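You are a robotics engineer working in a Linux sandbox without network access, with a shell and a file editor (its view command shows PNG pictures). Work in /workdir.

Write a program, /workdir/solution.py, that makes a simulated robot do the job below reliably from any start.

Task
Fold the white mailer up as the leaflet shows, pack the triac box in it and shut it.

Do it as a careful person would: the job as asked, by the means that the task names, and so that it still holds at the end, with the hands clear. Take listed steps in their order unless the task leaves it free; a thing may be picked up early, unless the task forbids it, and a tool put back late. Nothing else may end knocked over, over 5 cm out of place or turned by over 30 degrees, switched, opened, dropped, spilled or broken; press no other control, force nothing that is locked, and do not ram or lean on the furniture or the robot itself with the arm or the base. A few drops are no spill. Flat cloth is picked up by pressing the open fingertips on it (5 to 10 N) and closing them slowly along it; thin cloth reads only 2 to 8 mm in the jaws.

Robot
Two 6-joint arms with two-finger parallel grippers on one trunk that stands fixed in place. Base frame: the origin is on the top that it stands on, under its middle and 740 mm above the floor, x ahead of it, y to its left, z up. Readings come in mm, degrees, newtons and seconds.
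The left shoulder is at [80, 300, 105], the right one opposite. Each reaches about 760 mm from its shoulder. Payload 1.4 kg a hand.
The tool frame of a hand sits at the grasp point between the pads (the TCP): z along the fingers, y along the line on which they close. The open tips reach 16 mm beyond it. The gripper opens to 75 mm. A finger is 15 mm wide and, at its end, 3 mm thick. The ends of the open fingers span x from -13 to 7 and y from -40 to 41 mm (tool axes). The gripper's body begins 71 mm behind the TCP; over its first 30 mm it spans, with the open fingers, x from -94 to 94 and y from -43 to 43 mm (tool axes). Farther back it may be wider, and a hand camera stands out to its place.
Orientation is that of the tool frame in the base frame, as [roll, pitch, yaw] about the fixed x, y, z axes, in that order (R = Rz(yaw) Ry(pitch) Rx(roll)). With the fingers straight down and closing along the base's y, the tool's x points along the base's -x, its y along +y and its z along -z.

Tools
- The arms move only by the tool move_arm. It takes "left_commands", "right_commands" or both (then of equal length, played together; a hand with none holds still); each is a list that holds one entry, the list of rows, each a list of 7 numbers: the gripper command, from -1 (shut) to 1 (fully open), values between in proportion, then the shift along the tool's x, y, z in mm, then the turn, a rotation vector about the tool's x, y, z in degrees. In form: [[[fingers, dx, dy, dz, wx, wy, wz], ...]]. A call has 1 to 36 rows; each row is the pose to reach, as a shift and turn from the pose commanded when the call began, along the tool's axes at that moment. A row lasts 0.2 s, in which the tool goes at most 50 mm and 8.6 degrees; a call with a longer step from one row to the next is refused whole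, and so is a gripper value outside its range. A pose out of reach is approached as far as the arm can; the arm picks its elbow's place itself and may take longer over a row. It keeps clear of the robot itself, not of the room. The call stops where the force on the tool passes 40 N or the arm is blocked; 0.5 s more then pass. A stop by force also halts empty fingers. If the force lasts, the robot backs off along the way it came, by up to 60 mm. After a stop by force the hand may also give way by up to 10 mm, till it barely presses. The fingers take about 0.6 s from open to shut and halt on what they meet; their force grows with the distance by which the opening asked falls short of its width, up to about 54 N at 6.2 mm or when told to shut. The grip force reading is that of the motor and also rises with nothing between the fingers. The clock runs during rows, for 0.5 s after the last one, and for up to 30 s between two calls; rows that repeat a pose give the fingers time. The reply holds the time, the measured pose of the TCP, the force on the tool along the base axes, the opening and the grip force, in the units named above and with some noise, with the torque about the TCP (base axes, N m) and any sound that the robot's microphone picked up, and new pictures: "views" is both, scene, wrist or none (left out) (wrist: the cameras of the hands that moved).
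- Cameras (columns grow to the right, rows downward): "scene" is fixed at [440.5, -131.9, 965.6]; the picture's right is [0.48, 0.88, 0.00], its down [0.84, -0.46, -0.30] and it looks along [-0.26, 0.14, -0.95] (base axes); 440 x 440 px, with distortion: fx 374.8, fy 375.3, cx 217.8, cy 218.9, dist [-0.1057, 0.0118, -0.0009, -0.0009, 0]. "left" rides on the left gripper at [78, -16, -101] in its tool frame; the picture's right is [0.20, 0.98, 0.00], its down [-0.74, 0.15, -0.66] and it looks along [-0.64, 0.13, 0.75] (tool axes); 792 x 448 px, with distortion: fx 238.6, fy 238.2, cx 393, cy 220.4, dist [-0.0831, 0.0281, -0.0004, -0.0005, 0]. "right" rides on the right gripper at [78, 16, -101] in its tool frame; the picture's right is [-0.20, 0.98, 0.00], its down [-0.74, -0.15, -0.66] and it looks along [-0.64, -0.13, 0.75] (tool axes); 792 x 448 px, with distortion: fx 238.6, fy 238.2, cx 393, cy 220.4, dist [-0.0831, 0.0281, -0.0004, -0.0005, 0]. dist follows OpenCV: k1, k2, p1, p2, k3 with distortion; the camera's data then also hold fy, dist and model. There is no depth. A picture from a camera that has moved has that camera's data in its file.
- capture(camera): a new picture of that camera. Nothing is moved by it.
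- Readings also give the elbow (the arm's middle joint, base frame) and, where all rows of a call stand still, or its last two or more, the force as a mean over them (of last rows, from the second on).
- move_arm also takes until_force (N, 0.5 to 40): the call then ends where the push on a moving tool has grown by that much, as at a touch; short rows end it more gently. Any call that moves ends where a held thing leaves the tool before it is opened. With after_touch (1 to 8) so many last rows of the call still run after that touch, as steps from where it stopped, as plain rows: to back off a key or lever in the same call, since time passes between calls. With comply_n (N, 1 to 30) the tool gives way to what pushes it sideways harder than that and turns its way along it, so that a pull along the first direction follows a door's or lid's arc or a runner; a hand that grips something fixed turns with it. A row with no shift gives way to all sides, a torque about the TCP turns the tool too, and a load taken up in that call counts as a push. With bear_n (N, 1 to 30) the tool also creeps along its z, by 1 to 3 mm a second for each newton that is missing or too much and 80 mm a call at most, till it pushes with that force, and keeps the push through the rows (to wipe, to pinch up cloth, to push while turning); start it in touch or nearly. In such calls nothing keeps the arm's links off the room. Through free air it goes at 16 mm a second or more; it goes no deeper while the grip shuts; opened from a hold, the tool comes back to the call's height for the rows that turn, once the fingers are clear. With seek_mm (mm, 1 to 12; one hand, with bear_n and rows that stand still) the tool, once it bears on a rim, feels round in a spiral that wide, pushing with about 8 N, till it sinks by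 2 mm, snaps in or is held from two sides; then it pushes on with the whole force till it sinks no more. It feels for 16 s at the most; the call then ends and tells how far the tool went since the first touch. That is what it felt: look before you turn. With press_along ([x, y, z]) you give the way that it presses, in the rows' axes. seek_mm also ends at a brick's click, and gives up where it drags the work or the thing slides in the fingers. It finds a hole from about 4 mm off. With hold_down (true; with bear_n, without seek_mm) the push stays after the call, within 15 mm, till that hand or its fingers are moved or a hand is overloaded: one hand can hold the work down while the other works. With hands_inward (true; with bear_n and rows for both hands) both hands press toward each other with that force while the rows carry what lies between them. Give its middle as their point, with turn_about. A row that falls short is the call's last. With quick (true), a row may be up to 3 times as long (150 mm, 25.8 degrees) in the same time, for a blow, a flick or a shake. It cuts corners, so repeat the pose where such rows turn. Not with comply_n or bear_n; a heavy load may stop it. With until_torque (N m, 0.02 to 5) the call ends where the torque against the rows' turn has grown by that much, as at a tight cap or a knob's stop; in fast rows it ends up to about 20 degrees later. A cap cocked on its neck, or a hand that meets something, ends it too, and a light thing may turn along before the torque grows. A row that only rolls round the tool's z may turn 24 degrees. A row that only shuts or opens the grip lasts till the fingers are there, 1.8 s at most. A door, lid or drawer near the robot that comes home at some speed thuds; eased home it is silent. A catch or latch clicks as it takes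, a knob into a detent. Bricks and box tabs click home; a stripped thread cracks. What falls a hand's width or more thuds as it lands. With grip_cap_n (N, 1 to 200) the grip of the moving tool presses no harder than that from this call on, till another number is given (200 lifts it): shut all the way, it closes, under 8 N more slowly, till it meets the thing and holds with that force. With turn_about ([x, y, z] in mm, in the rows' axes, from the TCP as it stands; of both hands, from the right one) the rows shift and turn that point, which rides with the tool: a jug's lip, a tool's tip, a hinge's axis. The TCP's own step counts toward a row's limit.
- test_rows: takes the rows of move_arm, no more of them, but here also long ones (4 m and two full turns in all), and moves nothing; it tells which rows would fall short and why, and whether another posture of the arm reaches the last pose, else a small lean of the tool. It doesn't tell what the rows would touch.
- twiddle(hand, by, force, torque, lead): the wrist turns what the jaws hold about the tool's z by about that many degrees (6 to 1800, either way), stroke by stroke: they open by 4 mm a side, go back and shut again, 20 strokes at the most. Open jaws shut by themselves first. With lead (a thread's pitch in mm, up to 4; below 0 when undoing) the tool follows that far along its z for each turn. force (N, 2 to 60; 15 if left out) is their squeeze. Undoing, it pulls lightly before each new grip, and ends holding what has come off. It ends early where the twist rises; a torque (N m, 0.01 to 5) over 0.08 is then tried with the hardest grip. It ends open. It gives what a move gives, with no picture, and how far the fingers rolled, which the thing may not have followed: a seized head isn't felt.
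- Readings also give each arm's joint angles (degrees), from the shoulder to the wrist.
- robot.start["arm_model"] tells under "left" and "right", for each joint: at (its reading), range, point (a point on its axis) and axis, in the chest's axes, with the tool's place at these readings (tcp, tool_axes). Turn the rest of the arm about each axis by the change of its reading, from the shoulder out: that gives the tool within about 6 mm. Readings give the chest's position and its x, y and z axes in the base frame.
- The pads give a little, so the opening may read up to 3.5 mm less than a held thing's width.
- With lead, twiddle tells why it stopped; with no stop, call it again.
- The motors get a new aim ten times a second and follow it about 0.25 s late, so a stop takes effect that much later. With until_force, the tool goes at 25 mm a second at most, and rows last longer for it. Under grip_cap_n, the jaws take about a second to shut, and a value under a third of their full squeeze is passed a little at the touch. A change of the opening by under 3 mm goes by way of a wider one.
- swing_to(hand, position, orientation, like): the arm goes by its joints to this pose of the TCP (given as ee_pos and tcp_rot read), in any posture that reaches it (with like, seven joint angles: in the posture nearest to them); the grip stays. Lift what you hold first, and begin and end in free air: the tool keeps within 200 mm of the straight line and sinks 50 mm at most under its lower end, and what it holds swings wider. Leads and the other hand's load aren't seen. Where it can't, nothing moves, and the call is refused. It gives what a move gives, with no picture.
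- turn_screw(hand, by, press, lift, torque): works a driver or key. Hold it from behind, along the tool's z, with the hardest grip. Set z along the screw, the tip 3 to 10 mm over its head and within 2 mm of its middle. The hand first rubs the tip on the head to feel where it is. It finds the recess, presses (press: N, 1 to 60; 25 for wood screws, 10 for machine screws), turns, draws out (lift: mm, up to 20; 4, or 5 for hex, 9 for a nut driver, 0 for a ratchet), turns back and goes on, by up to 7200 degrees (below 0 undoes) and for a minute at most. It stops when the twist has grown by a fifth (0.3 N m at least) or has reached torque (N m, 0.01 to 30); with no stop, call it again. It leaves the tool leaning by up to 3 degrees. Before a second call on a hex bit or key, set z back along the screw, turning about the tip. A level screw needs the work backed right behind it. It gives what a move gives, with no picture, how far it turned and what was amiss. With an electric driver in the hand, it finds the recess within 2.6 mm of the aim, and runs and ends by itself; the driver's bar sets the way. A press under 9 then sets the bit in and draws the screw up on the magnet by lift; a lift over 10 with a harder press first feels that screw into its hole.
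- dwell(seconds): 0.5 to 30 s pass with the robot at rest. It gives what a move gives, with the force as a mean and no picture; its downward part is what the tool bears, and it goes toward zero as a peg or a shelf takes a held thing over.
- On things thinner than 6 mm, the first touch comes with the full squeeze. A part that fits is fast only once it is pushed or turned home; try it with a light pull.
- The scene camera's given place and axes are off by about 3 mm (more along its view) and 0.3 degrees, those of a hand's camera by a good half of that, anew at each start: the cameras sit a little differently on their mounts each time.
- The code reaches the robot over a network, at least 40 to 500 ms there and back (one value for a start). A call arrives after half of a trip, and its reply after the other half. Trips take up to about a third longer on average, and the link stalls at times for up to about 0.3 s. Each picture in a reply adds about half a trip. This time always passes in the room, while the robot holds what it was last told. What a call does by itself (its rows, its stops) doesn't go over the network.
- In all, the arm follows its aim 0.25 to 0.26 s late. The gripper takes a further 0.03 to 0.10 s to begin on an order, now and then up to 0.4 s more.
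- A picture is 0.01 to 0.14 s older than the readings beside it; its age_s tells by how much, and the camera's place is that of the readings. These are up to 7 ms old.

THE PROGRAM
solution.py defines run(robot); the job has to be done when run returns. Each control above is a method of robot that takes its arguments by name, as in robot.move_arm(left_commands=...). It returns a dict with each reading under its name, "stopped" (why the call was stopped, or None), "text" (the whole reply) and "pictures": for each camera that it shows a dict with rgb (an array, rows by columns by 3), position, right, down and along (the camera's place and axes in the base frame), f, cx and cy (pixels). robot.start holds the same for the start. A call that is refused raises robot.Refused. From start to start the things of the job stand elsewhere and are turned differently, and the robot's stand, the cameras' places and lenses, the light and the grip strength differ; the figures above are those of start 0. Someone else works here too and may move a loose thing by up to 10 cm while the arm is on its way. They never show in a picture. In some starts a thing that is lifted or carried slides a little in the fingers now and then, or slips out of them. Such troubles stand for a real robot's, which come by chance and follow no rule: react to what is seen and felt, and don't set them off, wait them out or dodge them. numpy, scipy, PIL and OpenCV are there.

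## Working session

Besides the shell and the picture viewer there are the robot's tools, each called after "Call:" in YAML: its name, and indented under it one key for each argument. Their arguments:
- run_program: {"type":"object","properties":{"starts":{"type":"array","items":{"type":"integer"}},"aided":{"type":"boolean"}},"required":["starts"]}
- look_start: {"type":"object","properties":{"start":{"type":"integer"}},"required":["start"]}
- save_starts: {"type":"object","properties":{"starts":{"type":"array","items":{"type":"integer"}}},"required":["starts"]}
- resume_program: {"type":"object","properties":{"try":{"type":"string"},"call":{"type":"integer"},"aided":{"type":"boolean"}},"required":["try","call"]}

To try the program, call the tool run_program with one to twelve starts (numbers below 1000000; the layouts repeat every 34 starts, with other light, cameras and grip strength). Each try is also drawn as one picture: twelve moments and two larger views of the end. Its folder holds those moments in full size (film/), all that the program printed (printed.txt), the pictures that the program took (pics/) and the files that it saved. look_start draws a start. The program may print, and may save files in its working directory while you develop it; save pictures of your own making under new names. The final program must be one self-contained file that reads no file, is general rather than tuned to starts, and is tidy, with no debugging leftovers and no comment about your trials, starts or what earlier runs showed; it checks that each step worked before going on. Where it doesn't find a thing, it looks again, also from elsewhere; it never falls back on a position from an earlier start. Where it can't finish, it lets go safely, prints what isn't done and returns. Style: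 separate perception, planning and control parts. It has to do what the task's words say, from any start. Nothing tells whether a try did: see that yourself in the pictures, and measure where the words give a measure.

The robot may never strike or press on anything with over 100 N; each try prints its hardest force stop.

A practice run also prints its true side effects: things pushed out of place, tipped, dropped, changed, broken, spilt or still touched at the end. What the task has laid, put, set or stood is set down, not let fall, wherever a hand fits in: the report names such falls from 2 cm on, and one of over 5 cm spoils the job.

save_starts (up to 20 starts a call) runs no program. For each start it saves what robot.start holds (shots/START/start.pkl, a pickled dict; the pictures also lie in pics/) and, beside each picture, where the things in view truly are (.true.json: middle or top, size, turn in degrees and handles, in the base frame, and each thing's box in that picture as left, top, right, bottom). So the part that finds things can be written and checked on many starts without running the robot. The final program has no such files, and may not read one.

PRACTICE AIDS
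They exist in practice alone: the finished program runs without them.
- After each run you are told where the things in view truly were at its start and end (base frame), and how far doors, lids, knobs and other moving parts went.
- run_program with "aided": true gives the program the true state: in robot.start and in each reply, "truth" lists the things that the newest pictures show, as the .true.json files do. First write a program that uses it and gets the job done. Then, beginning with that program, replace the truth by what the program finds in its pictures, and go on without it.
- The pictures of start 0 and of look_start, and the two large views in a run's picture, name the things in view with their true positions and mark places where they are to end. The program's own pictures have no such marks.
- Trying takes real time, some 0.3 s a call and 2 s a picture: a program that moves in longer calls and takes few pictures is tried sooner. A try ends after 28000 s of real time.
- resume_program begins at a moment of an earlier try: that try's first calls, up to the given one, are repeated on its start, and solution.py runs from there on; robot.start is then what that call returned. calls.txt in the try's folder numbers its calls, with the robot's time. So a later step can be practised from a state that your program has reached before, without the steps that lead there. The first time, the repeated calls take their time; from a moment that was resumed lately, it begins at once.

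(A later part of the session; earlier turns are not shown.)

Call:
run_program:
  starts: [37,4,6,9,13,22,27,33]
  aided: true

```text
start 37: the program ran to its end; ended at 967 s after 412 calls; force stops 0; side effects: none; picture: runs/050_start37/film.png
truly, at the start (base frame, mm): white mailer middle [229.0, -225.0, 2.0], turned 88.0 degrees; triac box middle [169.0, 102.0, 14.0], turned -85.0 degrees; white mailer inside top [225.0, -225.0, 3.0], turned 88.0 degrees; white mailer left front ear middle [299.0, -335.0, 2.0], turned to -0.0 degrees (shut 90.0, open 0.0); white mailer front wall middle [305.0, -228.0, 2.0], turned to 0.0 degrees (shut 90.0, open 0.0); white mailer left outer wall middle [225.0, -337.0, 2.0], turned to -0.0 degrees (shut 90.0, open 0.0); white mailer left wall top middle [223.0, -365.0, 2.0], turned to -0.0 degrees (shut 90.0, open 0.0); white mailer right front ear middle [308.0, -121.0, 2.0], turned to -0.0 degrees (shut 90.0, open 0.0); white mailer left inner wall middle [222.0, -391.0, 2.0], turned to 0.0 degrees (shut 90.0, open 0.0); white mailer right outer wall middle [234.0, -113.0, 2.0], turned to -0.0 degrees (shut 90.0, open 0.0); white mailer left back ear middle [151.0, -329.0, 2.0], turned to 0.0 degrees (shut 90.0, open 0.0); white mailer back wall middle [154.0, -222.0, 2.0], turned to -0.0 degrees (shut 90.0, open 0.0); white mailer right wall top middle [235.0, -85.0, 2.0], turned to 0.0 degrees (shut 90.0, open 0.0); white mailer right inner wall middle [237.0, -59.0, 2.0], turned to 0.0 degrees (shut 90.0, open 0.0); white mailer right back ear middle [160.0, -115.0, 2.0], turned to 0.0 degrees (shut 90.0, open 0.0); white mailer left lid wing middle [75.0, -313.0, 2.0], turned to 0.0 degrees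 (shut 90.0, open 0.0)
truly, at the end (base frame, mm): white mailer middle [249.0, 55.0, 2.0], turned -86.0 degrees; triac box middle [239.0, 55.0, 17.0], turned -86.0 degrees; white mailer inside top [253.0, 55.0, 3.0], turned -86.0 degrees; white mailer left lid wing middle [293.0, 132.0, 102.0], turned to 100.8 degrees (shut 90.0, open 0.0); white mailer left wall top middle [243.0, 140.0, 50.0], turned to 80.3 degrees (shut 90.0, open 0.0); white mailer left outer wall middle [243.0, 143.0, 26.0], turned to 89.4 degrees (shut 90.0, open 0.0); white mailer left inner wall middle [244.0, 136.0, 27.0], turned to 98.7 degrees (shut 90.0, open 0.0); white mailer tuck flap middle [324.0, 60.0, 168.0], turned to -0.0 degrees (shut 90.0, open 0.0); white mailer lid middle [314.0, 59.0, 99.0], turned to -0.8 degrees (shut 90.0, open 0.0); white mailer right lid wing middle [303.0, -19.0, 102.0], turned to 89.0 degrees (shut 90.0, open 0.0); white mailer back wall middle [304.0, 59.0, 26.0], turned to 82.5 degrees (shut 90.0, open 0.0); white mailer right wall top middle [255.0, -30.0, 50.0], turned to 81.2 degrees (shut 90.0, open 0.0); white mailer right back ear middle [287.0, -28.0, 27.0], turned to 89.7 degrees (shut 90.0, open 0.0); white mailer right outer wall middle [255.0, -34.0, 26.0], turned to 89.4 degrees (shut 90.0, open 0.0); white mailer right inner wall middle [255.0, -26.0, 27.0], turned to 97.8 degrees (shut 90.0, open 0.0); white mailer front wall middle [197.0, 51.0, 25.0], turned to 88.5 degrees (shut 90.0, open 0.0)
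truly, parts that move: white mailer left front ear turns from 90 (shut) to 0 (open) degrees: -0 at the start, -23.6 to 152.7 on the way, 89.4 at the end; white mailer front wall turns from 90 (shut) to 0 (open) degrees: 0 at the start, 0 to 144.5 on the way, 88.5 at the end; white mailer left outer wall turns from 90 (shut) to 0 (open) degrees: -0 at the start, -0.1 to 90.6 on the way, 89.4 at the end; white mailer left wall top turns from 90 (shut) to 0 (open) degrees: -0 at the start, -0 to 99.1 on the way, 80.3 at the end; white mailer right front ear turns from 90 (shut) to 0 (open) degrees: -0 at the start, -23.6 to 156.9 on the way, 89.4 at the end; white mailer left inner wall turns from 90 (shut) to 0 (open) degrees: 0 at the start, 0 to 113.4 on the way, 98.7 at the end; white mailer right outer wall turns from 90 (shut) to 0 (open) degrees: -0 at the start, -0 to 90.6 on the way, 89.4 at the end; white mailer left back ear turns from 90 (shut) to 0 (open) degrees: 0 at the start, -31 to 148.7 on the way, 89.6 at the end

start 4: the program ran to its end; ended at 1125 s after 468 calls; force stops 0; side effects: none; picture: runs/050_start4/film.png
truly, at the start (base frame, mm): white mailer middle [194.0, -152.0, 2.0], turned 98.0 degrees; triac box middle [185.0, 144.0, 14.0], turned 69.0 degrees; white mailer inside top [190.0, -153.0, 3.0], turned 98.0 degrees; white mailer left front ear middle [283.0, -247.0, 2.0], turned to -0.0 degrees (shut 90.0, open 0.0); white mailer left inner wall middle [218.0, -317.0, 2.0], turned to 0.0 degrees (shut 90.0, open 0.0); white mailer left wall top middle [214.0, -290.0, 2.0], turned to -0.0 degrees (shut 90.0, open 0.0); white mailer left outer wall middle [210.0, -263.0, 2.0], turned to -0.0 degrees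 (shut 90.0, open 0.0); white mailer front wall middle [268.0, -141.0, 2.0], turned to 0.0 degrees (shut 90.0, open 0.0); white mailer left back ear middle [136.0, -269.0, 2.0], turned to 0.0 degrees (shut 90.0, open 0.0); white mailer right front ear middle [251.0, -35.0, 2.0], turned to -0.0 degrees (shut 90.0, open 0.0); white mailer back wall middle [119.0, -163.0, 2.0], turned to -0.0 degrees (shut 90.0, open 0.0); white mailer right outer wall middle [177.0, -41.0, 2.0], turned to -0.0 degrees (shut 90.0, open 0.0); white mailer left lid wing middle [59.0, -267.0, 2.0], turned to 0.0 degrees (shut 90.0, open 0.0); white mailer lid middle [46.0, -174.0, 2.0], turned to -0.0 degrees (shut 90.0, open 0.0); white mailer right back ear middle [105.0, -57.0, 2.0], turned to 0.0 degrees (shut 90.0, open 0.0)
truly, at the end (base frame, mm): white mailer middle [241.0, 48.0, 2.0], turned -87.0 degrees; white mailer left wall top middle [236.0, 133.0, 50.0], turned to 90.3 degrees (shut 90.0, open 0.0); white mailer left outer wall middle [236.0, 137.0, 26.0], turned to 89.4 degrees (shut 90.0, open 0.0); white mailer left inner wall middle [236.0, 129.0, 26.0], turned to 88.9 degrees (shut 90.0, open 0.0); white mailer back wall middle [291.0, 51.0, 26.0], turned to 91.5 degrees (shut 90.0, open 0.0); white mailer lid middle [241.0, 48.0, 47.0], turned to 91.0 degrees (shut 90.0, open 0.0); white mailer right wall top middle [245.0, -37.0, 50.0], turned to 80.9 degrees (shut 90.0, open 0.0); white mailer right outer wall middle [245.0, -40.0, 26.0], turned to 89.5 degrees (shut 90.0, open 0.0); white mailer right inner wall middle [245.0, -33.0, 27.0], turned to 98.1 degrees (shut 90.0, open 0.0); white mailer right lid wing middle [244.0, -26.0, 30.0], turned to 100.9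 degrees (shut 90.0, open 0.0); white mailer tuck flap middle [192.0, 45.0, 24.0], turned to 88.4 degrees (shut 90.0, open 0.0); white mailer front wall middle [189.0, 45.0, 25.0], turned to 88.9 degrees (shut 90.0, open 0.0)
truly, parts that move: white mailer left front ear turns from 90 (shut) to 0 (open) degrees: -0 at the start, -27.4 to 153.1 on the way, 89.4 at the end; white mailer left inner wall turns from 90 (shut) to 0 (open) degrees: 0 at the start, 0 to 113.8 on the way, 88.9 at the end; white mailer left wall top turns from 90 (shut) to 0 (open) degrees: -0 at the start, -0 to 99 on the way, 90.3 at the end; white mailer left outer wall turns from 90 (shut) to 0 (open) degrees: -0 at the start, -0.3 to 90.6 on the way, 89.4 at the end; white mailer front wall turns from 90 (shut) to 0 (open) degrees: 0 at the start, 0 to 145.9 on the way, 88.9 at the end; white mailer left back ear turns from 90 (shut) to 0 (open) degrees: 0 at the start, -21.2 to 148.9 on the way, 89.4 at the end; white mailer right front ear turns from 90 (shut) to 0 (open) degrees: -0 at the start, -27.4 to 151 on the way, 89.4 at the end; white mailer back wall turns from 90 (shut) to 0 (open) degrees: -0 at the start, -0 to 145.4 on the way, 91.5 at the end

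start 6: the program ran to its end; ended at 1013 s after 423 calls; force stops 0; side effects: none; picture: runs/050_start6/film.png
truly, at the start (base frame, mm): white mailer middle [160.0, 140.0, 2.0], turned 98.0 degrees; triac box middle [127.0, 575.0, 14.0], turned -125.0 degrees; white mailer inside top [156.0, 140.0, 3.0], turned 98.0 degrees; white mailer right front ear middle [218.0, 257.0, 2.0], turned to -0.0 degrees (shut 90.0, open 0.0); white mailer front wall middle [235.0, 151.0, 2.0], turned to 0.0 degrees (shut 90.0, open 0.0); white mailer right outer wall middle [144.0, 251.0, 2.0], turned to -0.0 degrees (shut 90.0, open 0.0); white mailer right wall top middle [140.0, 278.0, 2.0], turned to 0.0 degrees (shut 90.0, open 0.0); white mailer right inner wall middle [136.0, 305.0, 2.0], turned to 0.0 degrees (shut 90.0, open 0.0); white mailer left front ear middle [249.0, 45.0, 2.0], turned to -0.0 degrees (shut 90.0, open 0.0); white mailer right back ear middle [71.0, 235.0, 2.0], turned to 0.0 degrees (shut 90.0, open 0.0); white mailer left outer wall middle [177.0, 29.0, 2.0], turned to -0.0 degrees (shut 90.0, open 0.0); white mailer left inner wall middle [185.0, -24.0, 2.0], turned to 0.0 degrees (shut 90.0, open 0.0); white mailer back wall middle [85.0, 129.0, 2.0], turned to -0.0 degrees (shut 90.0, open 0.0); white mailer left wall top middle [181.0, 2.0, 2.0], turned to -0.0 degrees (shut 90.0, open 0.0); scrap tray middle [55.0, -495.0, 13.0], turned 88.0 degrees; white mailer left back ear middle [103.0, 23.0, 2.0], turned to 0.0 degrees (shut 90.0, open 0.0)
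truly, at the end (base frame, mm): white mailer middle [255.0, 48.0, 2.0], turned -87.0 degrees; triac box middle [246.0, 48.0, 17.0], turned 92.0 degrees; white mailer inside top [259.0, 48.0, 3.0], turned -87.0 degrees; white mailer left wall top middle [251.0, 133.0, 49.0], turned to 94.3 degrees (shut 90.0, open 0.0); white mailer left outer wall middle [251.0, 137.0, 26.0], turned to 89.4 degrees (shut 90.0, open 0.0); white mailer left inner wall middle [251.0, 130.0, 26.0], turned to 84.8 degrees (shut 90.0, open 0.0); white mailer left lid wing middle [252.0, 122.0, 31.0], turned to 100.7 degrees (shut 90.0, open 0.0); white mailer left front ear middle [220.0, 132.0, 26.0], turned to 89.4 degrees (shut 90.0, open 0.0); white mailer back wall middle [306.0, 51.0, 26.0], turned to 91.6 degrees (shut 90.0, open 0.0); white mailer lid middle [255.0, 48.0, 47.0], turned to 90.9 degrees (shut 90.0, open 0.0); white mailer right wall top middle [259.0, -37.0, 50.0], turned to 80.2 degrees (shut 90.0, open 0.0); white mailer right back ear middle [288.0, -35.0, 24.0], turned to 89.4 degrees (shut 90.0, open 0.0); white mailer right outer wall middle [259.0, -40.0, 26.0], turned to 89.5 degrees (shut 90.0, open 0.0); white mailer right inner wall middle [259.0, -33.0, 27.0], turned to 98.9 degrees (shut 90.0, open 0.0); white mailer right lid wing middle [258.0, -25.0, 31.0], turned to 101.0 degrees (shut 90.0, open 0.0); white mailer tuck flap middle [206.0, 46.0, 25.0], turned to 88.4 degrees (shut 90.0, open 0.0)
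truly, parts that move: white mailer right front ear turns from 90 (shut) to 0 (open) degrees: -0 at the start, -30.8 to 154.6 on the way, 89.4 at the end; white mailer front wall turns from 90 (shut) to 0 (open) degrees: 0 at the start, 0 to 147.3 on the way, 85.1 at the end; white mailer right outer wall turns from 90 (shut) to 0 (open) degrees: -0 at the start, -0.2 to 90.6 on the way, 89.5 at the end; white mailer right wall top turns from 90 (shut) to 0 (open) degrees: 0 at the start, 0 to 99 on the way, 80.2 at the end; white mailer right inner wall turns from 90 (shut) to 0 (open) degrees: 0 at the start, 0 to 115.3 on the way, 98.9 at the end; white mailer left front ear turns from 90 (shut) to 0 (open) degrees: -0 at the start, -30.8 to 154.2 on the way, 89.4 at the end; white mailer right back ear turns from 90 (shut) to 0 (open) degrees: 0 at the start, -43.9 to 149.7 on the way, 89.4 at the end; white mailer left outer wall turns from 90 (shut) to 0 (open) degrees: -0 at the start, -0.1 to 90.6 on the way, 89.4 at the end

start 9: the program ran to its end; ended at 1211 s after 498 calls; force stops 0; side effects: none; picture: runs/050_start9/film.png
truly, at the start (base frame, mm): white mailer middle [154.0, 21.0, 2.0], turned 85.0 degrees; triac box middle [44.0, 480.0, 14.0], turned -67.0 degrees; white mailer inside top [150.0, 21.0, 3.0], turned 85.0 degrees; white mailer right front ear middle [237.0, 121.0, 2.0], turned to -0.0 degrees (shut 90.0, open 0.0); white mailer right inner wall middle [168.0, 186.0, 2.0], turned to 0.0 degrees (shut 90.0, open 0.0); white mailer right wall top middle [166.0, 160.0, 2.0], turned to 0.0 degrees (shut 90.0, open 0.0); white mailer left front ear middle [219.0, -92.0, 2.0], turned to -0.0 degrees (shut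 90.0, open 0.0); white mailer right outer wall middle [164.0, 133.0, 2.0], turned to -0.0 degrees (shut 90.0, open 0.0); white mailer left inner wall middle [140.0, -145.0, 2.0], turned to 0.0 degrees (shut 90.0, open 0.0); white mailer left wall top middle [142.0, -119.0, 2.0], turned to -0.0 degrees (shut 90.0, open 0.0); white mailer front wall middle [229.0, 14.0, 2.0], turned to 0.0 degrees (shut 90.0, open 0.0); white mailer left outer wall middle [145.0, -92.0, 2.0], turned to -0.0 degrees (shut 90.0, open 0.0); white mailer right back ear middle [89.0, 133.0, 2.0], turned to 0.0 degrees (shut 90.0, open 0.0); white mailer left back ear middle [71.0, -80.0, 2.0], turned to 0.0 degrees (shut 90.0, open 0.0); white mailer back wall middle [79.0, 27.0, 2.0], turned to -0.0 degrees (shut 90.0, open 0.0); white mailer right lid wing middle [12.0, 127.0, 2.0], turned to 0.0 degrees (shut 90.0, open 0.0)
truly, at the end (base frame, mm): white mailer middle [239.0, 42.0, 2.0], turned -88.0 degrees; triac box middle [224.0, 45.0, 17.0], turned 96.0 degrees; white mailer inside top [243.0, 42.0, 3.0], turned -88.0 degrees; white mailer left wall top middle [237.0, 127.0, 50.0], turned to 82.7 degrees (shut 90.0, open 0.0); white mailer left outer wall middle [237.0, 131.0, 26.0], turned to 89.5 degrees (shut 90.0, open 0.0); white mailer left inner wall middle [237.0, 124.0, 27.0], turned to 96.3 degrees (shut 90.0, open 0.0); white mailer left lid wing middle [237.0, 116.0, 31.0], turned to 101.1 degrees (shut 90.0, open 0.0); white mailer left front ear middle [204.0, 126.0, 27.0], turned to 89.8 degrees (shut 90.0, open 0.0); white mailer back wall middle [290.0, 44.0, 26.0], turned to 91.6 degrees (shut 90.0, open 0.0); white mailer right wall top middle [241.0, -43.0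, 50.0], turned to 80.9 degrees (shut 90.0, open 0.0); white mailer lid middle [239.0, 42.0, 47.0], turned to 91.0 degrees (shut 90.0, open 0.0); white mailer right back ear middle [270.0, -42.0, 24.0], turned to 89.4 degrees (shut 90.0, open 0.0); white mailer right outer wall middle [241.0, -46.0, 26.0], turned to 89.5 degrees (shut 90.0, open 0.0); white mailer right inner wall middle [241.0, -39.0, 27.0], turned to 98.1 degrees (shut 90.0, open 0.0); white mailer right lid wing middle [241.0, -31.0, 31.0], turned to 101.0 degrees (shut 90.0, open 0.0); white mailer tuck flap middle [190.0, 41.0, 25.0], turned to 88.3 degrees (shut 90.0, open 0.0)
truly, parts that move: white mailer right front ear turns from 90 (shut) to 0 (open) degrees: -0 at the start, -27.9 to 152.3 on the way, 89.4 at the end; white mailer right inner wall turns from 90 (shut) to 0 (open) degrees: 0 at the start, 0 to 111.1 on the way, 98.1 at the end; white mailer right wall top turns from 90 (shut) to 0 (open) degrees: 0 at the start, 0 to 98.9 on the way, 80.9 at the end; white mailer left front ear turns from 90 (shut) to 0 (open) degrees: -0 at the start, -27.9 to 155 on the way, 89.8 at the end; white mailer right outer wall turns from 90 (shut) to 0 (open) degrees: -0 at the start, -0 to 90.6 on the way, 89.5 at the end; white mailer left inner wall turns from 90 (shut) to 0 (open) degrees: 0 at the start, 0 to 111.1 on the way, 96.3 at the end; white mailer left wall top turns from 90 (shut) to 0 (open) degrees: -0 at the start, -0 to 98.4 on the way, 82.7 at the end; white mailer front wall turns from 90 (shut) to 0 (open) degrees: 0 at the start, 0 to 146.6 on the way, 82.9 at the end

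start 13: the program ran to its end; ended at 1209 s after 468 calls; force stops 0; side effects: none; picture: runs/050_start13/film.png
truly, at the start (base frame, mm): white mailer middle [211.0, -150.0, 2.0], turned 70.0 degrees; triac box middle [227.0, 112.0, 14.0], turned 137.0 degrees; white mailer inside top [207.0, -148.0, 3.0], turned 70.0 degrees; white mailer left front ear middle [243.0, -276.0, 2.0], turned to -0.0 degrees (shut 90.0, open 0.0); white mailer front wall middle [282.0, -176.0, 2.0], turned to 0.0 degrees (shut 90.0, open 0.0); white mailer left outer wall middle [172.0, -255.0, 2.0], turned to -0.0 degrees (shut 90.0, open 0.0); white mailer right front ear middle [318.0, -75.0, 2.0], turned to -0.0 degrees (shut 90.0, open 0.0); white mailer left wall top middle [162.0, -281.0, 2.0], turned to -0.0 degrees (shut 90.0, open 0.0); white mailer left inner wall middle [153.0, -306.0, 2.0], turned to 0.0 degrees (shut 90.0, open 0.0); white mailer right outer wall middle [250.0, -44.0, 2.0], turned to -0.0 degrees (shut 90.0, open 0.0); white mailer left back ear middle [104.0, -224.0, 2.0], turned to 0.0 degrees (shut 90.0, open 0.0); white mailer right wall top middle [260.0, -19.0, 2.0], turned to 0.0 degrees (shut 90.0, open 0.0); white mailer back wall middle [140.0, -123.0, 2.0], turned to -0.0 degrees (shut 90.0, open 0.0); white mailer right inner wall middle [269.0, 6.0, 2.0], turned to 0.0 degrees (shut 90.0, open 0.0); white mailer right back ear middle [179.0, -24.0, 2.0], turned to 0.0 degrees (shut 90.0, open 0.0); white mailer left lid wing middle [37.0, -185.0, 2.0], turned to 0.0 degrees (shut 90.0, open 0.0)
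truly, at the end (base frame, mm): white mailer middle [253.0, 53.0, 2.0], turned -87.0 degrees; triac box middle [243.0, 49.0, 17.0], turned 93.0 degrees; white mailer inside top [257.0, 54.0, 3.0], turned -87.0 degrees; white mailer left wall top middle [249.0, 139.0, 50.0], turned to 79.7 degrees (shut 90.0, open 0.0); white mailer left outer wall middle [249.0, 142.0, 26.0], turned to 89.5 degrees (shut 90.0, open 0.0); white mailer left inner wall middle [249.0, 135.0, 28.0], turned to 99.3 degrees (shut 90.0, open 0.0); white mailer left lid wing middle [249.0, 127.0, 31.0], turned to 101.3 degrees (shut 90.0, open 0.0); white mailer back wall middle [304.0, 56.0, 26.0], turned to 91.6 degrees (shut 90.0, open 0.0); white mailer lid middle [253.0, 53.0, 47.0], turned to 90.9 degrees (shut 90.0, open 0.0); white mailer right wall top middle [257.0, -32.0, 50.0], turned to 80.6 degrees (shut 90.0, open 0.0); white mailer right back ear middle [286.0, -30.0, 24.0], turned to 89.4 degrees (shut 90.0, open 0.0); white mailer right outer wall middle [257.0, -35.0, 26.0], turned to 89.5 degrees (shut 90.0, open 0.0); white mailer right inner wall middle [257.0, -28.0, 27.0], turned to 98.4 degrees (shut 90.0, open 0.0); white mailer right lid wing middle [256.0, -20.0, 31.0], turned to 101.2 degrees (shut 90.0, open 0.0); white mailer tuck flap middle [204.0, 51.0, 25.0], turned to 88.5 degrees (shut 90.0, open 0.0); white mailer front wall middle [200.0, 51.0, 25.0], turned to 86.8 degrees (shut 90.0, open 0.0)
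truly, parts that move: white mailer left front ear turns from 90 (shut) to 0 (open) degrees: -0 at the start, -40 to 153.8 on the way, 89.4 at the end; white mailer front wall turns from 90 (shut) to 0 (open) degrees: 0 at the start, 0 to 149.5 on the way, 86.8 at the end; white mailer left outer wall turns from 90 (shut) to 0 (open) degrees: -0 at the start, -0.3 to 90.6 on the way, 89.5 at the end; white mailer right front ear turns from 90 (shut) to 0 (open) degrees: -0 at the start, -40 to 152.9 on the way, 89.4 at the end; white mailer left wall top turns from 90 (shut) to 0 (open) degrees: -0 at the start, -0 to 98.4 on the way, 79.7 at the end; white mailer left inner wall turns from 90 (shut) to 0 (open) degrees: 0 at the start, 0 to 119.4 on the way, 99.3 at the end; white mailer right outer wall turns from 90 (shut) to 0 (open) degrees: -0 at the start, -0 to 90.6 on the way, 89.5 at the end; white mailer left back ear turns from 90 (shut) to 0 (open) degrees: 0 at the start, -23.4 to 149 on the way, 89.4 at the end

start 22: the program ran to its end; ended at 1148 s after 480 calls; force stops 0; side effects: none; picture: runs/050_start22/film.png
truly, at the start (base frame, mm): white mailer middle [212.0, -150.0, 2.0], turned 83.0 degrees; triac box middle [294.0, 259.0, 14.0], turned 34.0 degrees; white mailer inside top [208.0, -149.0, 3.0], turned 83.0 degrees; white mailer left front ear middle [271.0, -265.0, 2.0], turned to -0.0 degrees (shut 90.0, open 0.0); white mailer front wall middle [286.0, -159.0, 2.0], turned to 0.0 degrees (shut 90.0, open 0.0); white mailer left outer wall middle [197.0, -261.0, 2.0], turned to -0.0 degrees (shut 90.0, open 0.0); white mailer left wall top middle [194.0, -288.0, 2.0], turned to -0.0 degrees (shut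 90.0, open 0.0); white mailer left inner wall middle [190.0, -315.0, 2.0], turned to 0.0 degrees (shut 90.0, open 0.0); white mailer right front ear middle [299.0, -53.0, 2.0], turned to -0.0 degrees (shut 90.0, open 0.0); white mailer left back ear middle [124.0, -246.0, 2.0], turned to 0.0 degrees (shut 90.0, open 0.0); white mailer back wall middle [137.0, -140.0, 2.0], turned to -0.0 degrees (shut 90.0, open 0.0); white mailer right inner wall middle [233.0, 15.0, 2.0], turned to 0.0 degrees (shut 90.0, open 0.0); white mailer left lid wing middle [50.0, -223.0, 2.0], turned to 0.0 degrees (shut 90.0, open 0.0); white mailer lid middle [64.0, -130.0, 2.0], turned to -0.0 degrees (shut 90.0, open 0.0)
truly, at the end (base frame, mm): white mailer middle [252.0, 42.0, 2.0], turned -90.0 degrees; triac box middle [238.0, 47.0, 17.0], turned -91.0 degrees; white mailer inside top [256.0, 42.0, 3.0], turned -90.0 degrees; white mailer left wall top middle [252.0, 128.0, 50.0], turned to 81.0 degrees (shut 90.0, open 0.0); white mailer left outer wall middle [252.0, 131.0, 26.0], turned to 89.5 degrees (shut 90.0, open 0.0); white mailer left inner wall middle [252.0, 124.0, 27.0], turned to 98.1 degrees (shut 90.0, open 0.0); white mailer left lid wing middle [252.0, 116.0, 30.0], turned to 101.0 degrees (shut 90.0, open 0.0); white mailer right wall top middle [252.0, -43.0, 50.0], turned to 80.1 degrees (shut 90.0, open 0.0); white mailer back wall middle [303.0, 43.0, 26.0], turned to 91.6 degrees (shut 90.0, open 0.0); white mailer right back ear middle [281.0, -43.0, 24.0], turned to 89.4 degrees (shut 90.0, open 0.0); white mailer lid middle [252.0, 42.0, 47.0], turned to 91.1 degrees (shut 90.0, open 0.0); white mailer right outer wall middle [252.0, -46.0, 26.0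], turned to 89.5 degrees (shut 90.0, open 0.0); white mailer right inner wall middle [252.0, -39.0, 27.0], turned to 98.9 degrees (shut 90.0, open 0.0); white mailer right lid wing middle [252.0, -31.0, 30.0], turned to 100.8 degrees (shut 90.0, open 0.0); white mailer tuck flap middle [203.0, 42.0, 24.0], turned to 88.3 degrees (shut 90.0, open 0.0); white mailer front wall middle [199.0, 42.0, 25.0], turned to 85.4 degrees (shut 90.0, open 0.0)
truly, parts that move: white mailer left front ear turns from 90 (shut) to 0 (open) degrees: -0 at the start, -48.8 to 157.2 on the way, 89.4 at the end; white mailer front wall turns from 90 (shut) to 0 (open) degrees: 0 at the start, 0 to 152.9 on the way, 85.4 at the end; white mailer left outer wall turns from 90 (shut) to 0 (open) degrees: -0 at the start, -0.2 to 90.7 on the way, 89.5 at the end; white mailer left wall top turns from 90 (shut) to 0 (open) degrees: -0 at the start, -0 to 98.8 on the way, 81 at the end; white mailer left inner wall turns from 90 (shut) to 0 (open) degrees: 0 at the start, 0 to 107.5 on the way, 98.1 at the end; white mailer right front ear turns from 90 (shut) to 0 (open) degrees: -0 at the start, -53.2 to 152.4 on the way, 89.4 at the end; white mailer left back ear turns from 90 (shut) to 0 (open) degrees: 0 at the start, -28 to 149.8 on the way, 89.4 at the end; white mailer back wall turns from 90 (shut) to 0 (open) degrees: -0 at the start, -0 to 148.2 on the way, 91.6 at the end

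start 27: the program ran to its end; ended at 1075 s after 433 calls; force stops 0; side effects: none; picture: runs/050_start27/film.png
truly, at the start (base frame, mm): white mailer middle [253.0, -52.0, 2.0], turned 101.0 degrees; triac box middle [200.0, 189.0, 14.0], turned -160.0 degrees; white mailer inside top [249.0, -53.0, 3.0], turned 101.0 degrees; white mailer left inner wall middle [285.0, -215.0, 2.0], turned to 0.0 degrees (shut 90.0, open 0.0); white mailer left wall top middle [280.0, -189.0, 2.0], turned to -0.0 degrees (shut 90.0, open 0.0); white mailer left front ear middle [346.0, -143.0, 2.0], turned to -0.0 degrees (shut 90.0, open 0.0); white mailer left outer wall middle [275.0, -162.0, 2.0], turned to -0.0 degrees (shut 90.0, open 0.0); white mailer left back ear middle [201.0, -171.0, 2.0], turned to 0.0 degrees (shut 90.0, open 0.0); white mailer right front ear middle [305.0, 67.0, 2.0], turned to -0.0 degrees (shut 90.0, open 0.0); white mailer right inner wall middle [221.0, 111.0, 2.0], turned to 0.0 degrees (shut 90.0, open 0.0); white mailer front wall middle [327.0, -38.0, 2.0], turned to 0.0 degrees (shut 90.0, open 0.0); white mailer right wall top middle [226.0, 85.0, 2.0], turned to 0.0 degrees (shut 90.0, open 0.0); white mailer right outer wall middle [231.0, 58.0, 2.0], turned to -0.0 degrees (shut 90.0, open 0.0); white mailer left lid wing middle [123.0, -174.0, 2.0], turned to 0.0 degrees (shut 90.0, open 0.0); white mailer back wall middle [179.0, -67.0, 2.0], turned to -0.0 degrees (shut 90.0, open 0.0); white mailer right back ear middle [159.0, 39.0, 2.0], turned to 0.0 degrees (shut 90.0, open 0.0)
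truly, at the end (base frame, mm): white mailer middle [266.0, 45.0, 2.0], turned -85.0 degrees; triac box middle [255.0, 50.0, 17.0], turned -85.0 degrees; white mailer inside top [270.0, 45.0, 3.0], turned -85.0 degrees; white mailer left wall top middle [259.0, 130.0, 50.0], turned to 88.4 degrees (shut 90.0, open 0.0); white mailer left outer wall middle [258.0, 133.0, 26.0], turned to 89.4 degrees (shut 90.0, open 0.0); white mailer left lid wing middle [259.0, 118.0, 30.0], turned to 100.9 degrees (shut 90.0, open 0.0); white mailer back wall middle [316.0, 49.0, 26.0], turned to 91.6 degrees (shut 90.0, open 0.0); white mailer lid middle [266.0, 45.0, 47.0], turned to 91.1 degrees (shut 90.0, open 0.0); white mailer right wall top middle [272.0, -40.0, 50.0], turned to 80.4 degrees (shut 90.0, open 0.0); white mailer right outer wall middle [273.0, -43.0, 26.0], turned to 89.5 degrees (shut 90.0, open 0.0); white mailer right back ear middle [301.0, -38.0, 24.0], turned to 89.4 degrees (shut 90.0, open 0.0); white mailer right inner wall middle [272.0, -36.0, 27.0], turned to 98.6 degrees (shut 90.0, open 0.0); white mailer right lid wing middle [271.0, -29.0, 30.0], turned to 101.1 degrees (shut 90.0, open 0.0); white mailer tuck flap middle [217.0, 41.0, 24.0], turned to 88.2 degrees (shut 90.0, open 0.0); white mailer front wall middle [212.0, 40.0, 25.0], turned to 83.4 degrees (shut 90.0, open 0.0)
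truly, parts that move: white mailer left inner wall turns from 90 (shut) to 0 (open) degrees: 0 at the start, 0 to 108.3 on the way, 90.8 at the end; white mailer left wall top turns from 90 (shut) to 0 (open) degrees: -0 at the start, -0 to 98.9 on the way, 88.4 at the end; white mailer left front ear turns from 90 (shut) to 0 (open) degrees: -0 at the start, -27.9 to 154.6 on the way, 89.4 at the end; white mailer left outer wall turns from 90 (shut) to 0 (open) degrees: -0 at the start, -0.2 to 90.7 on the way, 89.4 at the end; white mailer left back ear turns from 90 (shut) to 0 (open) degrees: 0 at the start, -30 to 150.1 on the way, 89.4 at the end; white mailer right front ear turns from 90 (shut) to 0 (open) degrees: -0 at the start, -27.9 to 152.1 on the way, 89.4 at the end; white mailer right inner wall turns from 90 (shut) to 0 (open) degrees: 0 at the start, 0 to 109.1 on the way, 98.6 at the end; white mailer front wall turns from 90 (shut) to 0 (open) degrees: 0 at the start, 0 to 146.6 on the way, 83.4 at the end

start 33: the program ran to its end; ended at 1082 s after 417 calls; force stops 0; side effects: none; picture: runs/050_start33/film.png
truly, at the start (base frame, mm): white mailer middle [252.0, -7.0, 2.0], turned 89.0 degrees; triac box middle [228.0, 252.0, 14.0], turned -118.0 degrees; white mailer inside top [248.0, -7.0, 3.0], turned 89.0 degrees; white mailer right inner wall middle [256.0, 159.0, 2.0], turned to 0.0 degrees (shut 90.0, open 0.0); white mailer left inner wall middle [248.0, -174.0, 2.0], turned to 0.0 degrees (shut 90.0, open 0.0); white mailer left front ear middle [324.0, -116.0, 2.0], turned to -0.0 degrees (shut 90.0, open 0.0); white mailer right front ear middle [329.0, 98.0, 2.0], turned to -0.0 degrees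 (shut 90.0, open 0.0); white mailer left wall top middle [249.0, -147.0, 2.0], turned to -0.0 degrees (shut 90.0, open 0.0); white mailer right wall top middle [256.0, 132.0, 2.0], turned to 0.0 degrees (shut 90.0, open 0.0); white mailer left outer wall middle [249.0, -120.0, 2.0], turned to -0.0 degrees (shut 90.0, open 0.0); white mailer right outer wall middle [255.0, 105.0, 2.0], turned to -0.0 degrees (shut 90.0, open 0.0); white mailer left back ear middle [175.0, -112.0, 2.0], turned to 0.0 degrees (shut 90.0, open 0.0); white mailer right back ear middle [181.0, 102.0, 2.0], turned to 0.0 degrees (shut 90.0, open 0.0); white mailer front wall middle [327.0, -9.0, 2.0], turned to 0.0 degrees (shut 90.0, open 0.0); white mailer right lid wing middle [104.0, 91.0, 2.0], turned to 0.0 degrees (shut 90.0, open 0.0); white mailer left lid wing middle [99.0, -98.0, 2.0], turned to 0.0 degrees (shut 90.0, open 0.0)
truly, at the end (base frame, mm): white mailer middle [258.0, 47.0, 2.0], turned -87.0 degrees; triac box middle [246.0, 51.0, 17.0], turned -87.0 degrees; white mailer inside top [262.0, 47.0, 3.0], turned -87.0 degrees; white mailer left wall top middle [254.0, 132.0, 50.0], turned to 80.5 degrees (shut 90.0, open 0.0); white mailer left outer wall middle [254.0, 135.0, 26.0], turned to 89.5 degrees (shut 90.0, open 0.0); white mailer left inner wall middle [254.0, 128.0, 27.0], turned to 98.5 degrees (shut 90.0, open 0.0); white mailer left lid wing middle [255.0, 121.0, 31.0], turned to 101.2 degrees (shut 90.0, open 0.0); white mailer back wall middle [309.0, 49.0, 26.0], turned to 91.6 degrees (shut 90.0, open 0.0); white mailer lid middle [258.0, 47.0, 47.0], turned to 91.0 degrees (shut 90.0, open 0.0); white mailer right wall top middle [262.0, -38.0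, 50.0], turned to 80.5 degrees (shut 90.0, open 0.0); white mailer right back ear middle [291.0, -37.0, 24.0], turned to 89.4 degrees (shut 90.0, open 0.0); white mailer right outer wall middle [262.0, -41.0, 26.0], turned to 89.5 degrees (shut 90.0, open 0.0); white mailer right inner wall middle [262.0, -34.0, 27.0], turned to 98.5 degrees (shut 90.0, open 0.0); white mailer right lid wing middle [261.0, -27.0, 31.0], turned to 101.2 degrees (shut 90.0, open 0.0); white mailer tuck flap middle [209.0, 45.0, 24.0], turned to 88.5 degrees (shut 90.0, open 0.0); white mailer front wall middle [206.0, 45.0, 25.0], turned to 88.8 degrees (shut 90.0, open 0.0)
truly, parts that move: white mailer right inner wall turns from 90 (shut) to 0 (open) degrees: 0 at the start, 0 to 112.5 on the way, 98.5 at the end; white mailer left inner wall turns from 90 (shut) to 0 (open) degrees: 0 at the start, 0 to 116.9 on the way, 98.5 at the end; white mailer left front ear turns from 90 (shut) to 0 (open) degrees: -0 at the start, -35.6 to 154.6 on the way, 89.4 at the end; white mailer right front ear turns from 90 (shut) to 0 (open) degrees: -0 at the start, -35.6 to 152.1 on the way, 89.4 at the end; white mailer left wall top turns from 90 (shut) to 0 (open) degrees: -0 at the start, -0 to 98.9 on the way, 80.5 at the end; white mailer right wall top turns from 90 (shut) to 0 (open) degrees: 0 at the start, 0 to 98.3 on the way, 80.5 at the end; white mailer left outer wall turns from 90 (shut) to 0 (open) degrees: -0 at the start, -0.3 to 90.6 on the way, 89.5 at the end; white mailer right outer wall turns from 90 (shut) to 0 (open) degrees: -0 at the start, -0 to 90.5 on the way, 89.5 at the end
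```

```bash
cd /workdir && ./o | cut -c1-200
```

```text
07:40
== 050_start13
0#0  @211,-150,70 t0
1#19  edge 389.0
2#33  @340,49,-178 t0 (#49 d10)
3#50  L1 lw2 lbe-11 rbe-11 B87
4#90  F89 lfe-20 rfe-20
5#123  lfe92 B82 lbe89 !#172 stopped in row 6 (left hand): the arm was blocked; the commanded @256,-38,-89 t1
Setback at 'fold the left ears in': stopped in row 6 (left hand): the arm was blocked; the commanded pose is now the measured one
 B87
6#209  rbe-10 ro2 B85 @255,-41,-89 t4 F90 lbe91 lo91 lfe90 !#241 heard: click lt80 li100
7#250  @253,51,-89 t0 rfe91 rbe88 B92 L1 rw1
8#299  @250,51,-89 t3 rbe90 ro91 rfe90 !#331 heard: click rt81 ri100
9#338  @252,53,-89 t0 F88 L0
10#354  B88 lw102 L0
11#381  B84 rw102 L0
12#409  B82 L-4 T62
13#431  B92 L91 T88
The mailer is folded, packed and shut.
end #468 07:39 err 4,-4,4,-6,-12,7 -20,1,4,23,-14,12
== 050_start22
0#0  @212,-150,83 t0
1#19  edge 399.0
Setback at 'make room for the mailer': the triac box is not in the hand
2#53  @339,43,-179 t0 (#69 d12)
3#70  L1 lw2 lbe-14 rbe-14 B88
4#110  rfe-28 F92 lfe-26
5#144  F90 lfe94 B83 lbe89 !#193 stopped in row 4 (left hand): the arm was blocked; the commanded @242,-42,-90 t1
Setback at 'fold the left ears in': stopped in row 4 (left hand): the arm was blocked; the commanded pose is now the measured one
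 !#196 stopped in row 3 (left hand): the arm was blocked; the commanded
The left hand could not be drawn back: stopped in row 3 (left hand): the arm was blocked; the commanded pose is now the measured one
 B89
6#231  rbe-13 ro2 @238,-46,-91 t3 B87 F91 lo90 lfe90 lbe90 !#260 heard: click lt80 li99
7#272  @245,46,-90 t1 F89 rfe91 rbe90
8#317  @240,47,-90 t3 ro90 rfe90 !#346 heard: click rt80 ri100
9#353 
10#370  B82 L0 lw101
11#394  B82 rw101 L0
12#420  @244,47,-89 t0 L-5 T61
13#441  B92 !#463 stopped in row 1 (right hand): the held thing left the tool; the @252,43,-90 t0 F85 L91 T88
The mailer is folded, packed and shut.
end #480 07:37 err -5,-1,1,-11,8,23 -5,-7,6,-22,-17,9
== 050_start27
0#0  @253,-52,101 t0
1#19  edge 337.0
2#36  @295,41,-179 t0
3#44  L1 lw2 B89 lbe-14 rbe-14
4#85  F88 lfe-14 rfe-14
5#118  @260,-45,-90 t0 F90 lfe92 lbe89 B89 lw2
6#172  ro2 @259,-50,-91 t4 B87 F90 lo90 lfe90 lbe90 !#201 heard: click lt77 li102
7#213  @259,48,-90 t0 li101 rfe91 rbe90
8#257  @256,50,-90 t3 ro89 !#288 heard: click rt80 ri100 lt78
9#297 
10#313  B82 L0 lw101
11#342  B82 rw101 L0
12#373  @262,51,-88 t0 L-2 T59
13#395  B90 lt87 li92 !#420 stopped in row 1 (right hand): the held thing left the tool; the F83 @265,45,-85 t0 L91 T88
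The mailer is folded, packed and shut.
end #433 07:36 err 1,0,4,20,13,-10 -4,0,4,18,-11,11
== 050_start33
0#0  @252,-7,89 t0
1#19  edge 341.0
2#34  @297,42,-179 t0
3#42  L1 lw2 B86 lbe-9 rbe-9
4#82  F89 lfe-18 rfe-18
5#115  @255,-42,-90 t2 F90 lfe92 lbe89 B87
6#163  B85 ro2 @252,-47,-90 t4 F91 lfe89 lbe89 lo90 !#193 heard: click lt81 li100
7#202  @254,45,-90 t0 rfe91 rbe88
8#248  @253,49,-90 t3 rbe90 rfe89 ro90 !#279 heard: click rt81 ri100
9#286  F89
10#302  B82 L0 lw101
11#329  B82 rw101 L0
12#359  @258,49,-87 t0 L-4 T61
13#381  lbe91 B92 L91 T88
The mailer is folded, packed and shut.
end #417 07:36 err 7,-3,3,3,16,4 -12,-3,8,13,-17,1
== 050_start37
0#0  @229,-225,88 t0
1#20  edge 395.0
2#37  !#39 left out of reach, : 
Setback at 'slide the mailer to the table's edge': it found no way there; nothing moved
 @346,34,178 t0 (#63 d16)
3#64  F2 L1 lw2 lbe-16 rbe-16 B89
4#104  F86 lfe-11 rfe-11
5#136  F89 @246,-37,-89 t0 lfe91 lbe88 B89 rbe-15
6#182  ro2 @246,-42,-90 t3 B88 F90 lbe90 lfe90 lo90 lt80 li101 !#209 heard: click
7#215  @247,53,-89 t0 ro1 rfe94 rbe89
8#259  ro90 rfe90 rbe90 !#283 heard: click rt81 ri99
9#290  @244,53,-90 t0
10#307  li99 B82 L0 lw101
11#333  B83 L-1 rw81
Setback at 'bend the right wing': the right wing stands at 82 degrees
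 @249,55,-86 t0 rw89 L-1 (#394 d11)
Setback at 'bend the right wing': the right wing stands at 77 degrees
Not done: bend the right wing
end #411 07:33 err 13,-2,3,-29,4,29 -2,6,-8,14,32,-53
== 050_start4
0#0  @194,-152,98 t0
1#19  edge 293.0
2#33  @248,40,-177 t0
3#42  L1 lw2 B86 lbe-8 rbe-8 @245,50,-176 t0 (#82 d13)
4#83  F87 lfe-13 rfe-13
5#116  @244,-42,-88 t0 F89 lfe92 lbe89 B86 lw2
6#165  B85 ro2 @243,-48,-89 t3 F90 lbe90 lfe89 lo90 !#195 heard: click lt81 li99
7#202  @237,47,-88 t0 rfe90 rbe90 B91 L1 rw1
8#251  @231,50,-88 t3 ro89 !#277 heard: click rt80 ri100
9#284  @237,48,-90 t0 L-1 rw0
10#301  ri98 B85 L0 lw101
11#326  B82 rw101 L0
12#358  @240,50,-87 t0 L-5 T62
13#379  B91 F89 L91 T88
Setback at 'shut the lid': the lid stands at 84 degrees
 lt89 li90
Setback at 'shut the lid': the lid stands at 84 degrees
Not done: shut the lid
end #468 07:37 err 23,-6,1,-13,25,1 -16,-1,10,27,4,33
== 050_start6
0#0  @160,140,98 t0
1#19  edge 339.0
2#35  @292,37,-179 t0
3#44  L1 lw2 lbe-22 rbe-22 B91
4#85  F88 lfe-15 rfe-15
5#118  @258,-44,-91 t1 lfe92 lbe89 F90 lw1 B91
6#166  ro2 F91 B89 lfe90 lo90 lbe89 !#198 heard: click lt81 li100 @255,-49,-92 t0
7#205  @253,46,-90 t1 rfe92 rbe89
8#251  @250,49,-90 t2 rfe90 ro90 !#281 heard: click rt80 ri100
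9#288  F86 L-1
10#305  B83 L0 lw101
11#333  B82 rw101 L0
12#364  @255,49,-87 t0 L-3 T60
13#386  B92 lt93 li86 L91 T88
The mailer is folded, packed and shut.
end #423 07:35 err 4,2,-1,10,20,3 0,-3,4,7,3,0
== 050_start9
0#0  @154,21,85 t0
1#20  edge 293.0
2#40  @245,35,-178 t0
3#49  L1 lw2 B88 lbe-13 rbe-13 @244,41,-178 t0
4#90  F88 lfe-14 rfe-14
5#146  @240,-45,-90 t0 F89 lfe93 lbe88 L3 B88 lw1
6#191  B86 ro2 @238,-50,-91 t5 F90 L1 lbe90 lfe89 lo90 !#217 heard: click lt83 li97
7#224  @235,43,-91 t0 rfe91 rbe87 B92 L1 rw1
8#276  rbe89 @234,45,-90 t1 ro89 rfe89 !#302 heard: click rt81 ri100
9#314  !#322 stopped in row 16 (left hand): the arm was blocked; the commande
Setback at 'pack the triac box': stopped in row 16 (left hand): the arm was blocked; the commanded pose is now the measured one
 @237,45,-92 t0 F87 B90 L-1
10#351  rw0 B84 L0 lw101
11#378  ri98 B83 rw101 L0 NO#404 NO#404 NO#408 NO#408 NO#410 NO#410
12#410  NO#421 NO#421 L-5
Setback at 'bend the tuck flap': the flap is not in the hand
 @239,46,-89 t0 L-5 T61
13#461  B92 F83 L91 T88 @239,42,-88 t0
The mailer is folded, packed and shut.
end #498 07:38 err -1,-6,8,-3,10,9 -5,0,4,2,-14,9
```

View /workdir/runs/050_start33/film.png

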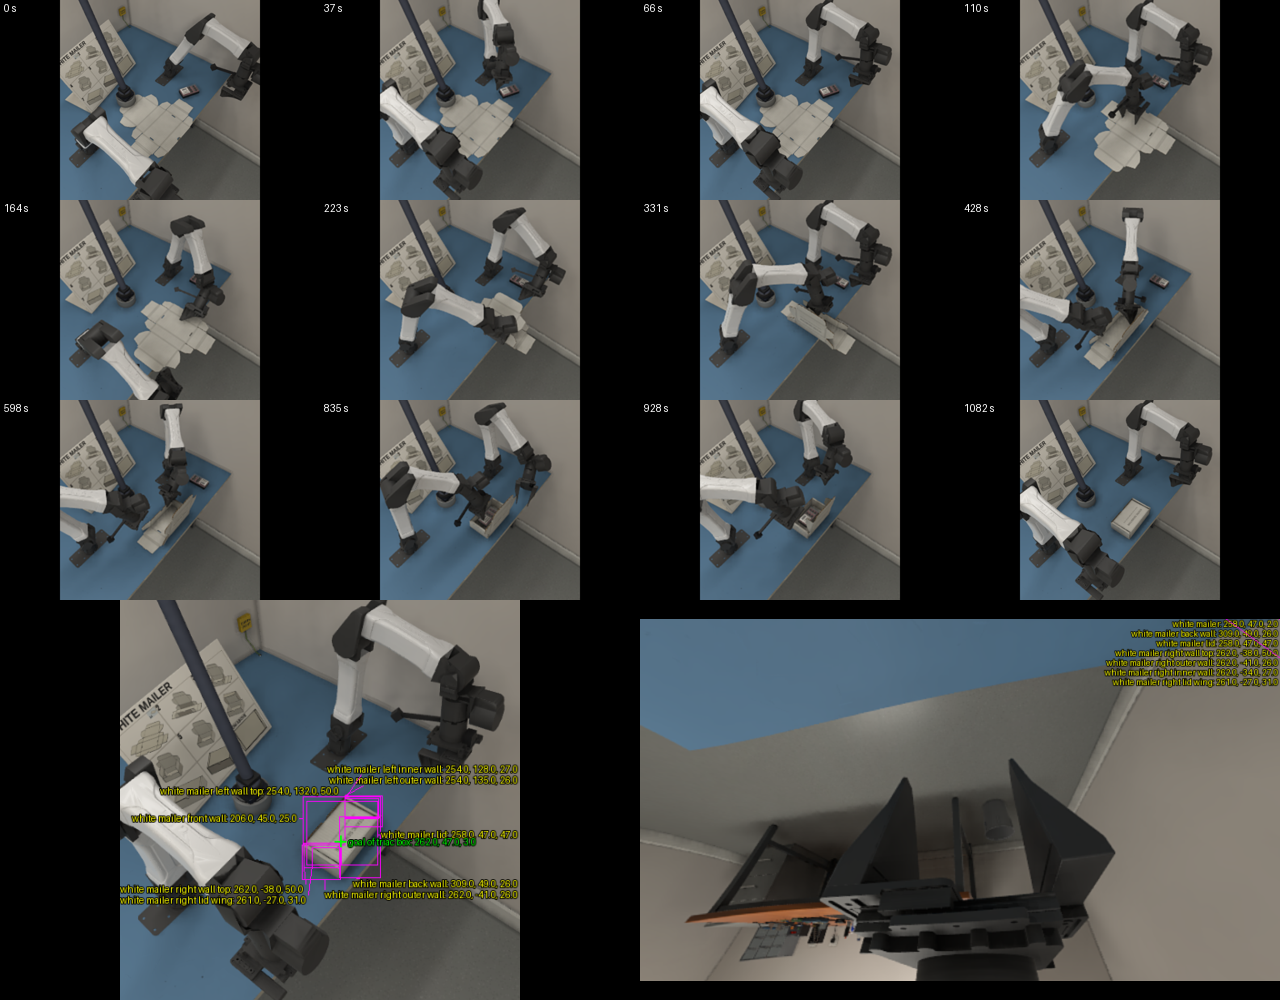

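```bash
cd /workdir; ./o 50 start13 5 | sed -n '/^5#/,/^6#/p' | cut -c1-150 | tail -32; ./o 50 start22 1 | sed -n '/^1#/,/^2#/p' | cut -c1-150
```

```text
 fold#143 L 124,-78,22 e2,-1,-1 F0,0,1 w0
 fold#144 L 55,-31,25 e1,-6,1 F1,-1,0 w0 lfe153
 fold#146 L 106,-14,67 e0,0,-3 F-1,0,0 w0 lfe92
 #148 L ok 122/89/0 d1 e-6,-3,-1
 #150 L ok 151/77/2 d1 e-6,-3,-1
 #152 L ok 165/81/0 d2 e-5,-3,-1
 #154 L ok 227/77/1 d0 e-5,-3,-1
 #156 L ok 124/85/1 d1 e-5,-4,-1
 fold#157 L 122,77,22 e1,-2,1 F1,-2,0 w0
 fold#158 L 54,31,30 e0,3,3 F2,0,1 w0 lbe149
 fold#160 L 107,16,70 e1,0,-3 F0,0,0 w0 B82 lbe89
 #162 L ok 128/86/0 d1 e-5,-3,-1
 #164 L ok 180/82/0 d1 e-5,-3,-1
 #166 L ok 244/85/0 d1 e-5,-4,-1
 #168 L ok 192/80/1 d0 e-5,-3,-1
 #171 L ok 213/88/0 d1 e-4,-3,-1
  !#172 stopped in row 6 (left hand): the arm was blocked; the commanded pose is now the measured one
 nudg#172 L 183,0,148 e85,-104,40 F0,0,0 w0 @256,-38,-89 t1
Setback at 'fold the left ears in': stopped in row 6 (left hand): the arm was blocked; the commanded pose is now the measured one
 let_#175 L 204,-15,173 e5,8,-16 F1,7,-1 w14
 let_#180 R 76,-58,61 e7,-5,-5 F-1,0,-1 w16
 #186 R ok 320/91/2 d5 e-6,-2,-1
 #192 L ok 213/85/1 d2 e-5,-3,-1
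 #197 R ok 122/70/2 d1 e-6,-2,-1
 take#198 R 41,-53,27 e1,0,1 F0,0,0 w30
 move#200 R 38,-53,29 e-2,0,3 F1,-1,7 w2
 #203 L ok 184/83/0 d0 e-6,-3,-1
 nudg#204 L 98,103,111 e0,-1,3 F0,-1,-1 w0
 nudg#205 L 98,46,109 e0,4,1 F0,1,0 w0 B93
 nudg#206 L 149,70,104 e-1,0,-4 F0,0,0 w0 B87
 #209 L ok 139/81/0 d0 e-6,-3,-1
6#209  rbe-10 ro2 B85 @255,-41,-89 t4 F90 lbe91 lo91 lfe90 !#241 heard: click lt80 li100
1#19 
 #21 L ok 167/94/0 d3 e7,2,0
 #23 triac S 301,269,36 294,259,14,34
 #25 triac L 304,264,34 294,259,14,34
 #27 triac L 301,264,34 294,259,14,34
 pick#28 L -417,-30,11 e2,0,2 F-1,1,0 w74
 edge 399.0
Setback at 'make room for the mailer': the triac box is not in the hand
 let_#32 L -419,-29,55 e0,1,-3 F0,0,-1 w14
 #38 R ok 222/96/0 d1 e6,2,0
 #41 L ok 156/90/0 d3 e7,3,0
 #43 triac S 247,315,36 239,305,14,35
 #45 triac L 242,308,34 239,305,14,35
 #47 triac L 244,308,34 239,305,14,35
 pick#48 L -455,31,11 e0,-2,2 F0,0,1 w74
 park#50 L -494,51,11 e0,-1,3 F-1,-1,3 w51
 park#52 L -494,53,82 e0,1,-2 F0,0,-1 w74
2#53  @339,43,-179 t0 (#69 d12)
```

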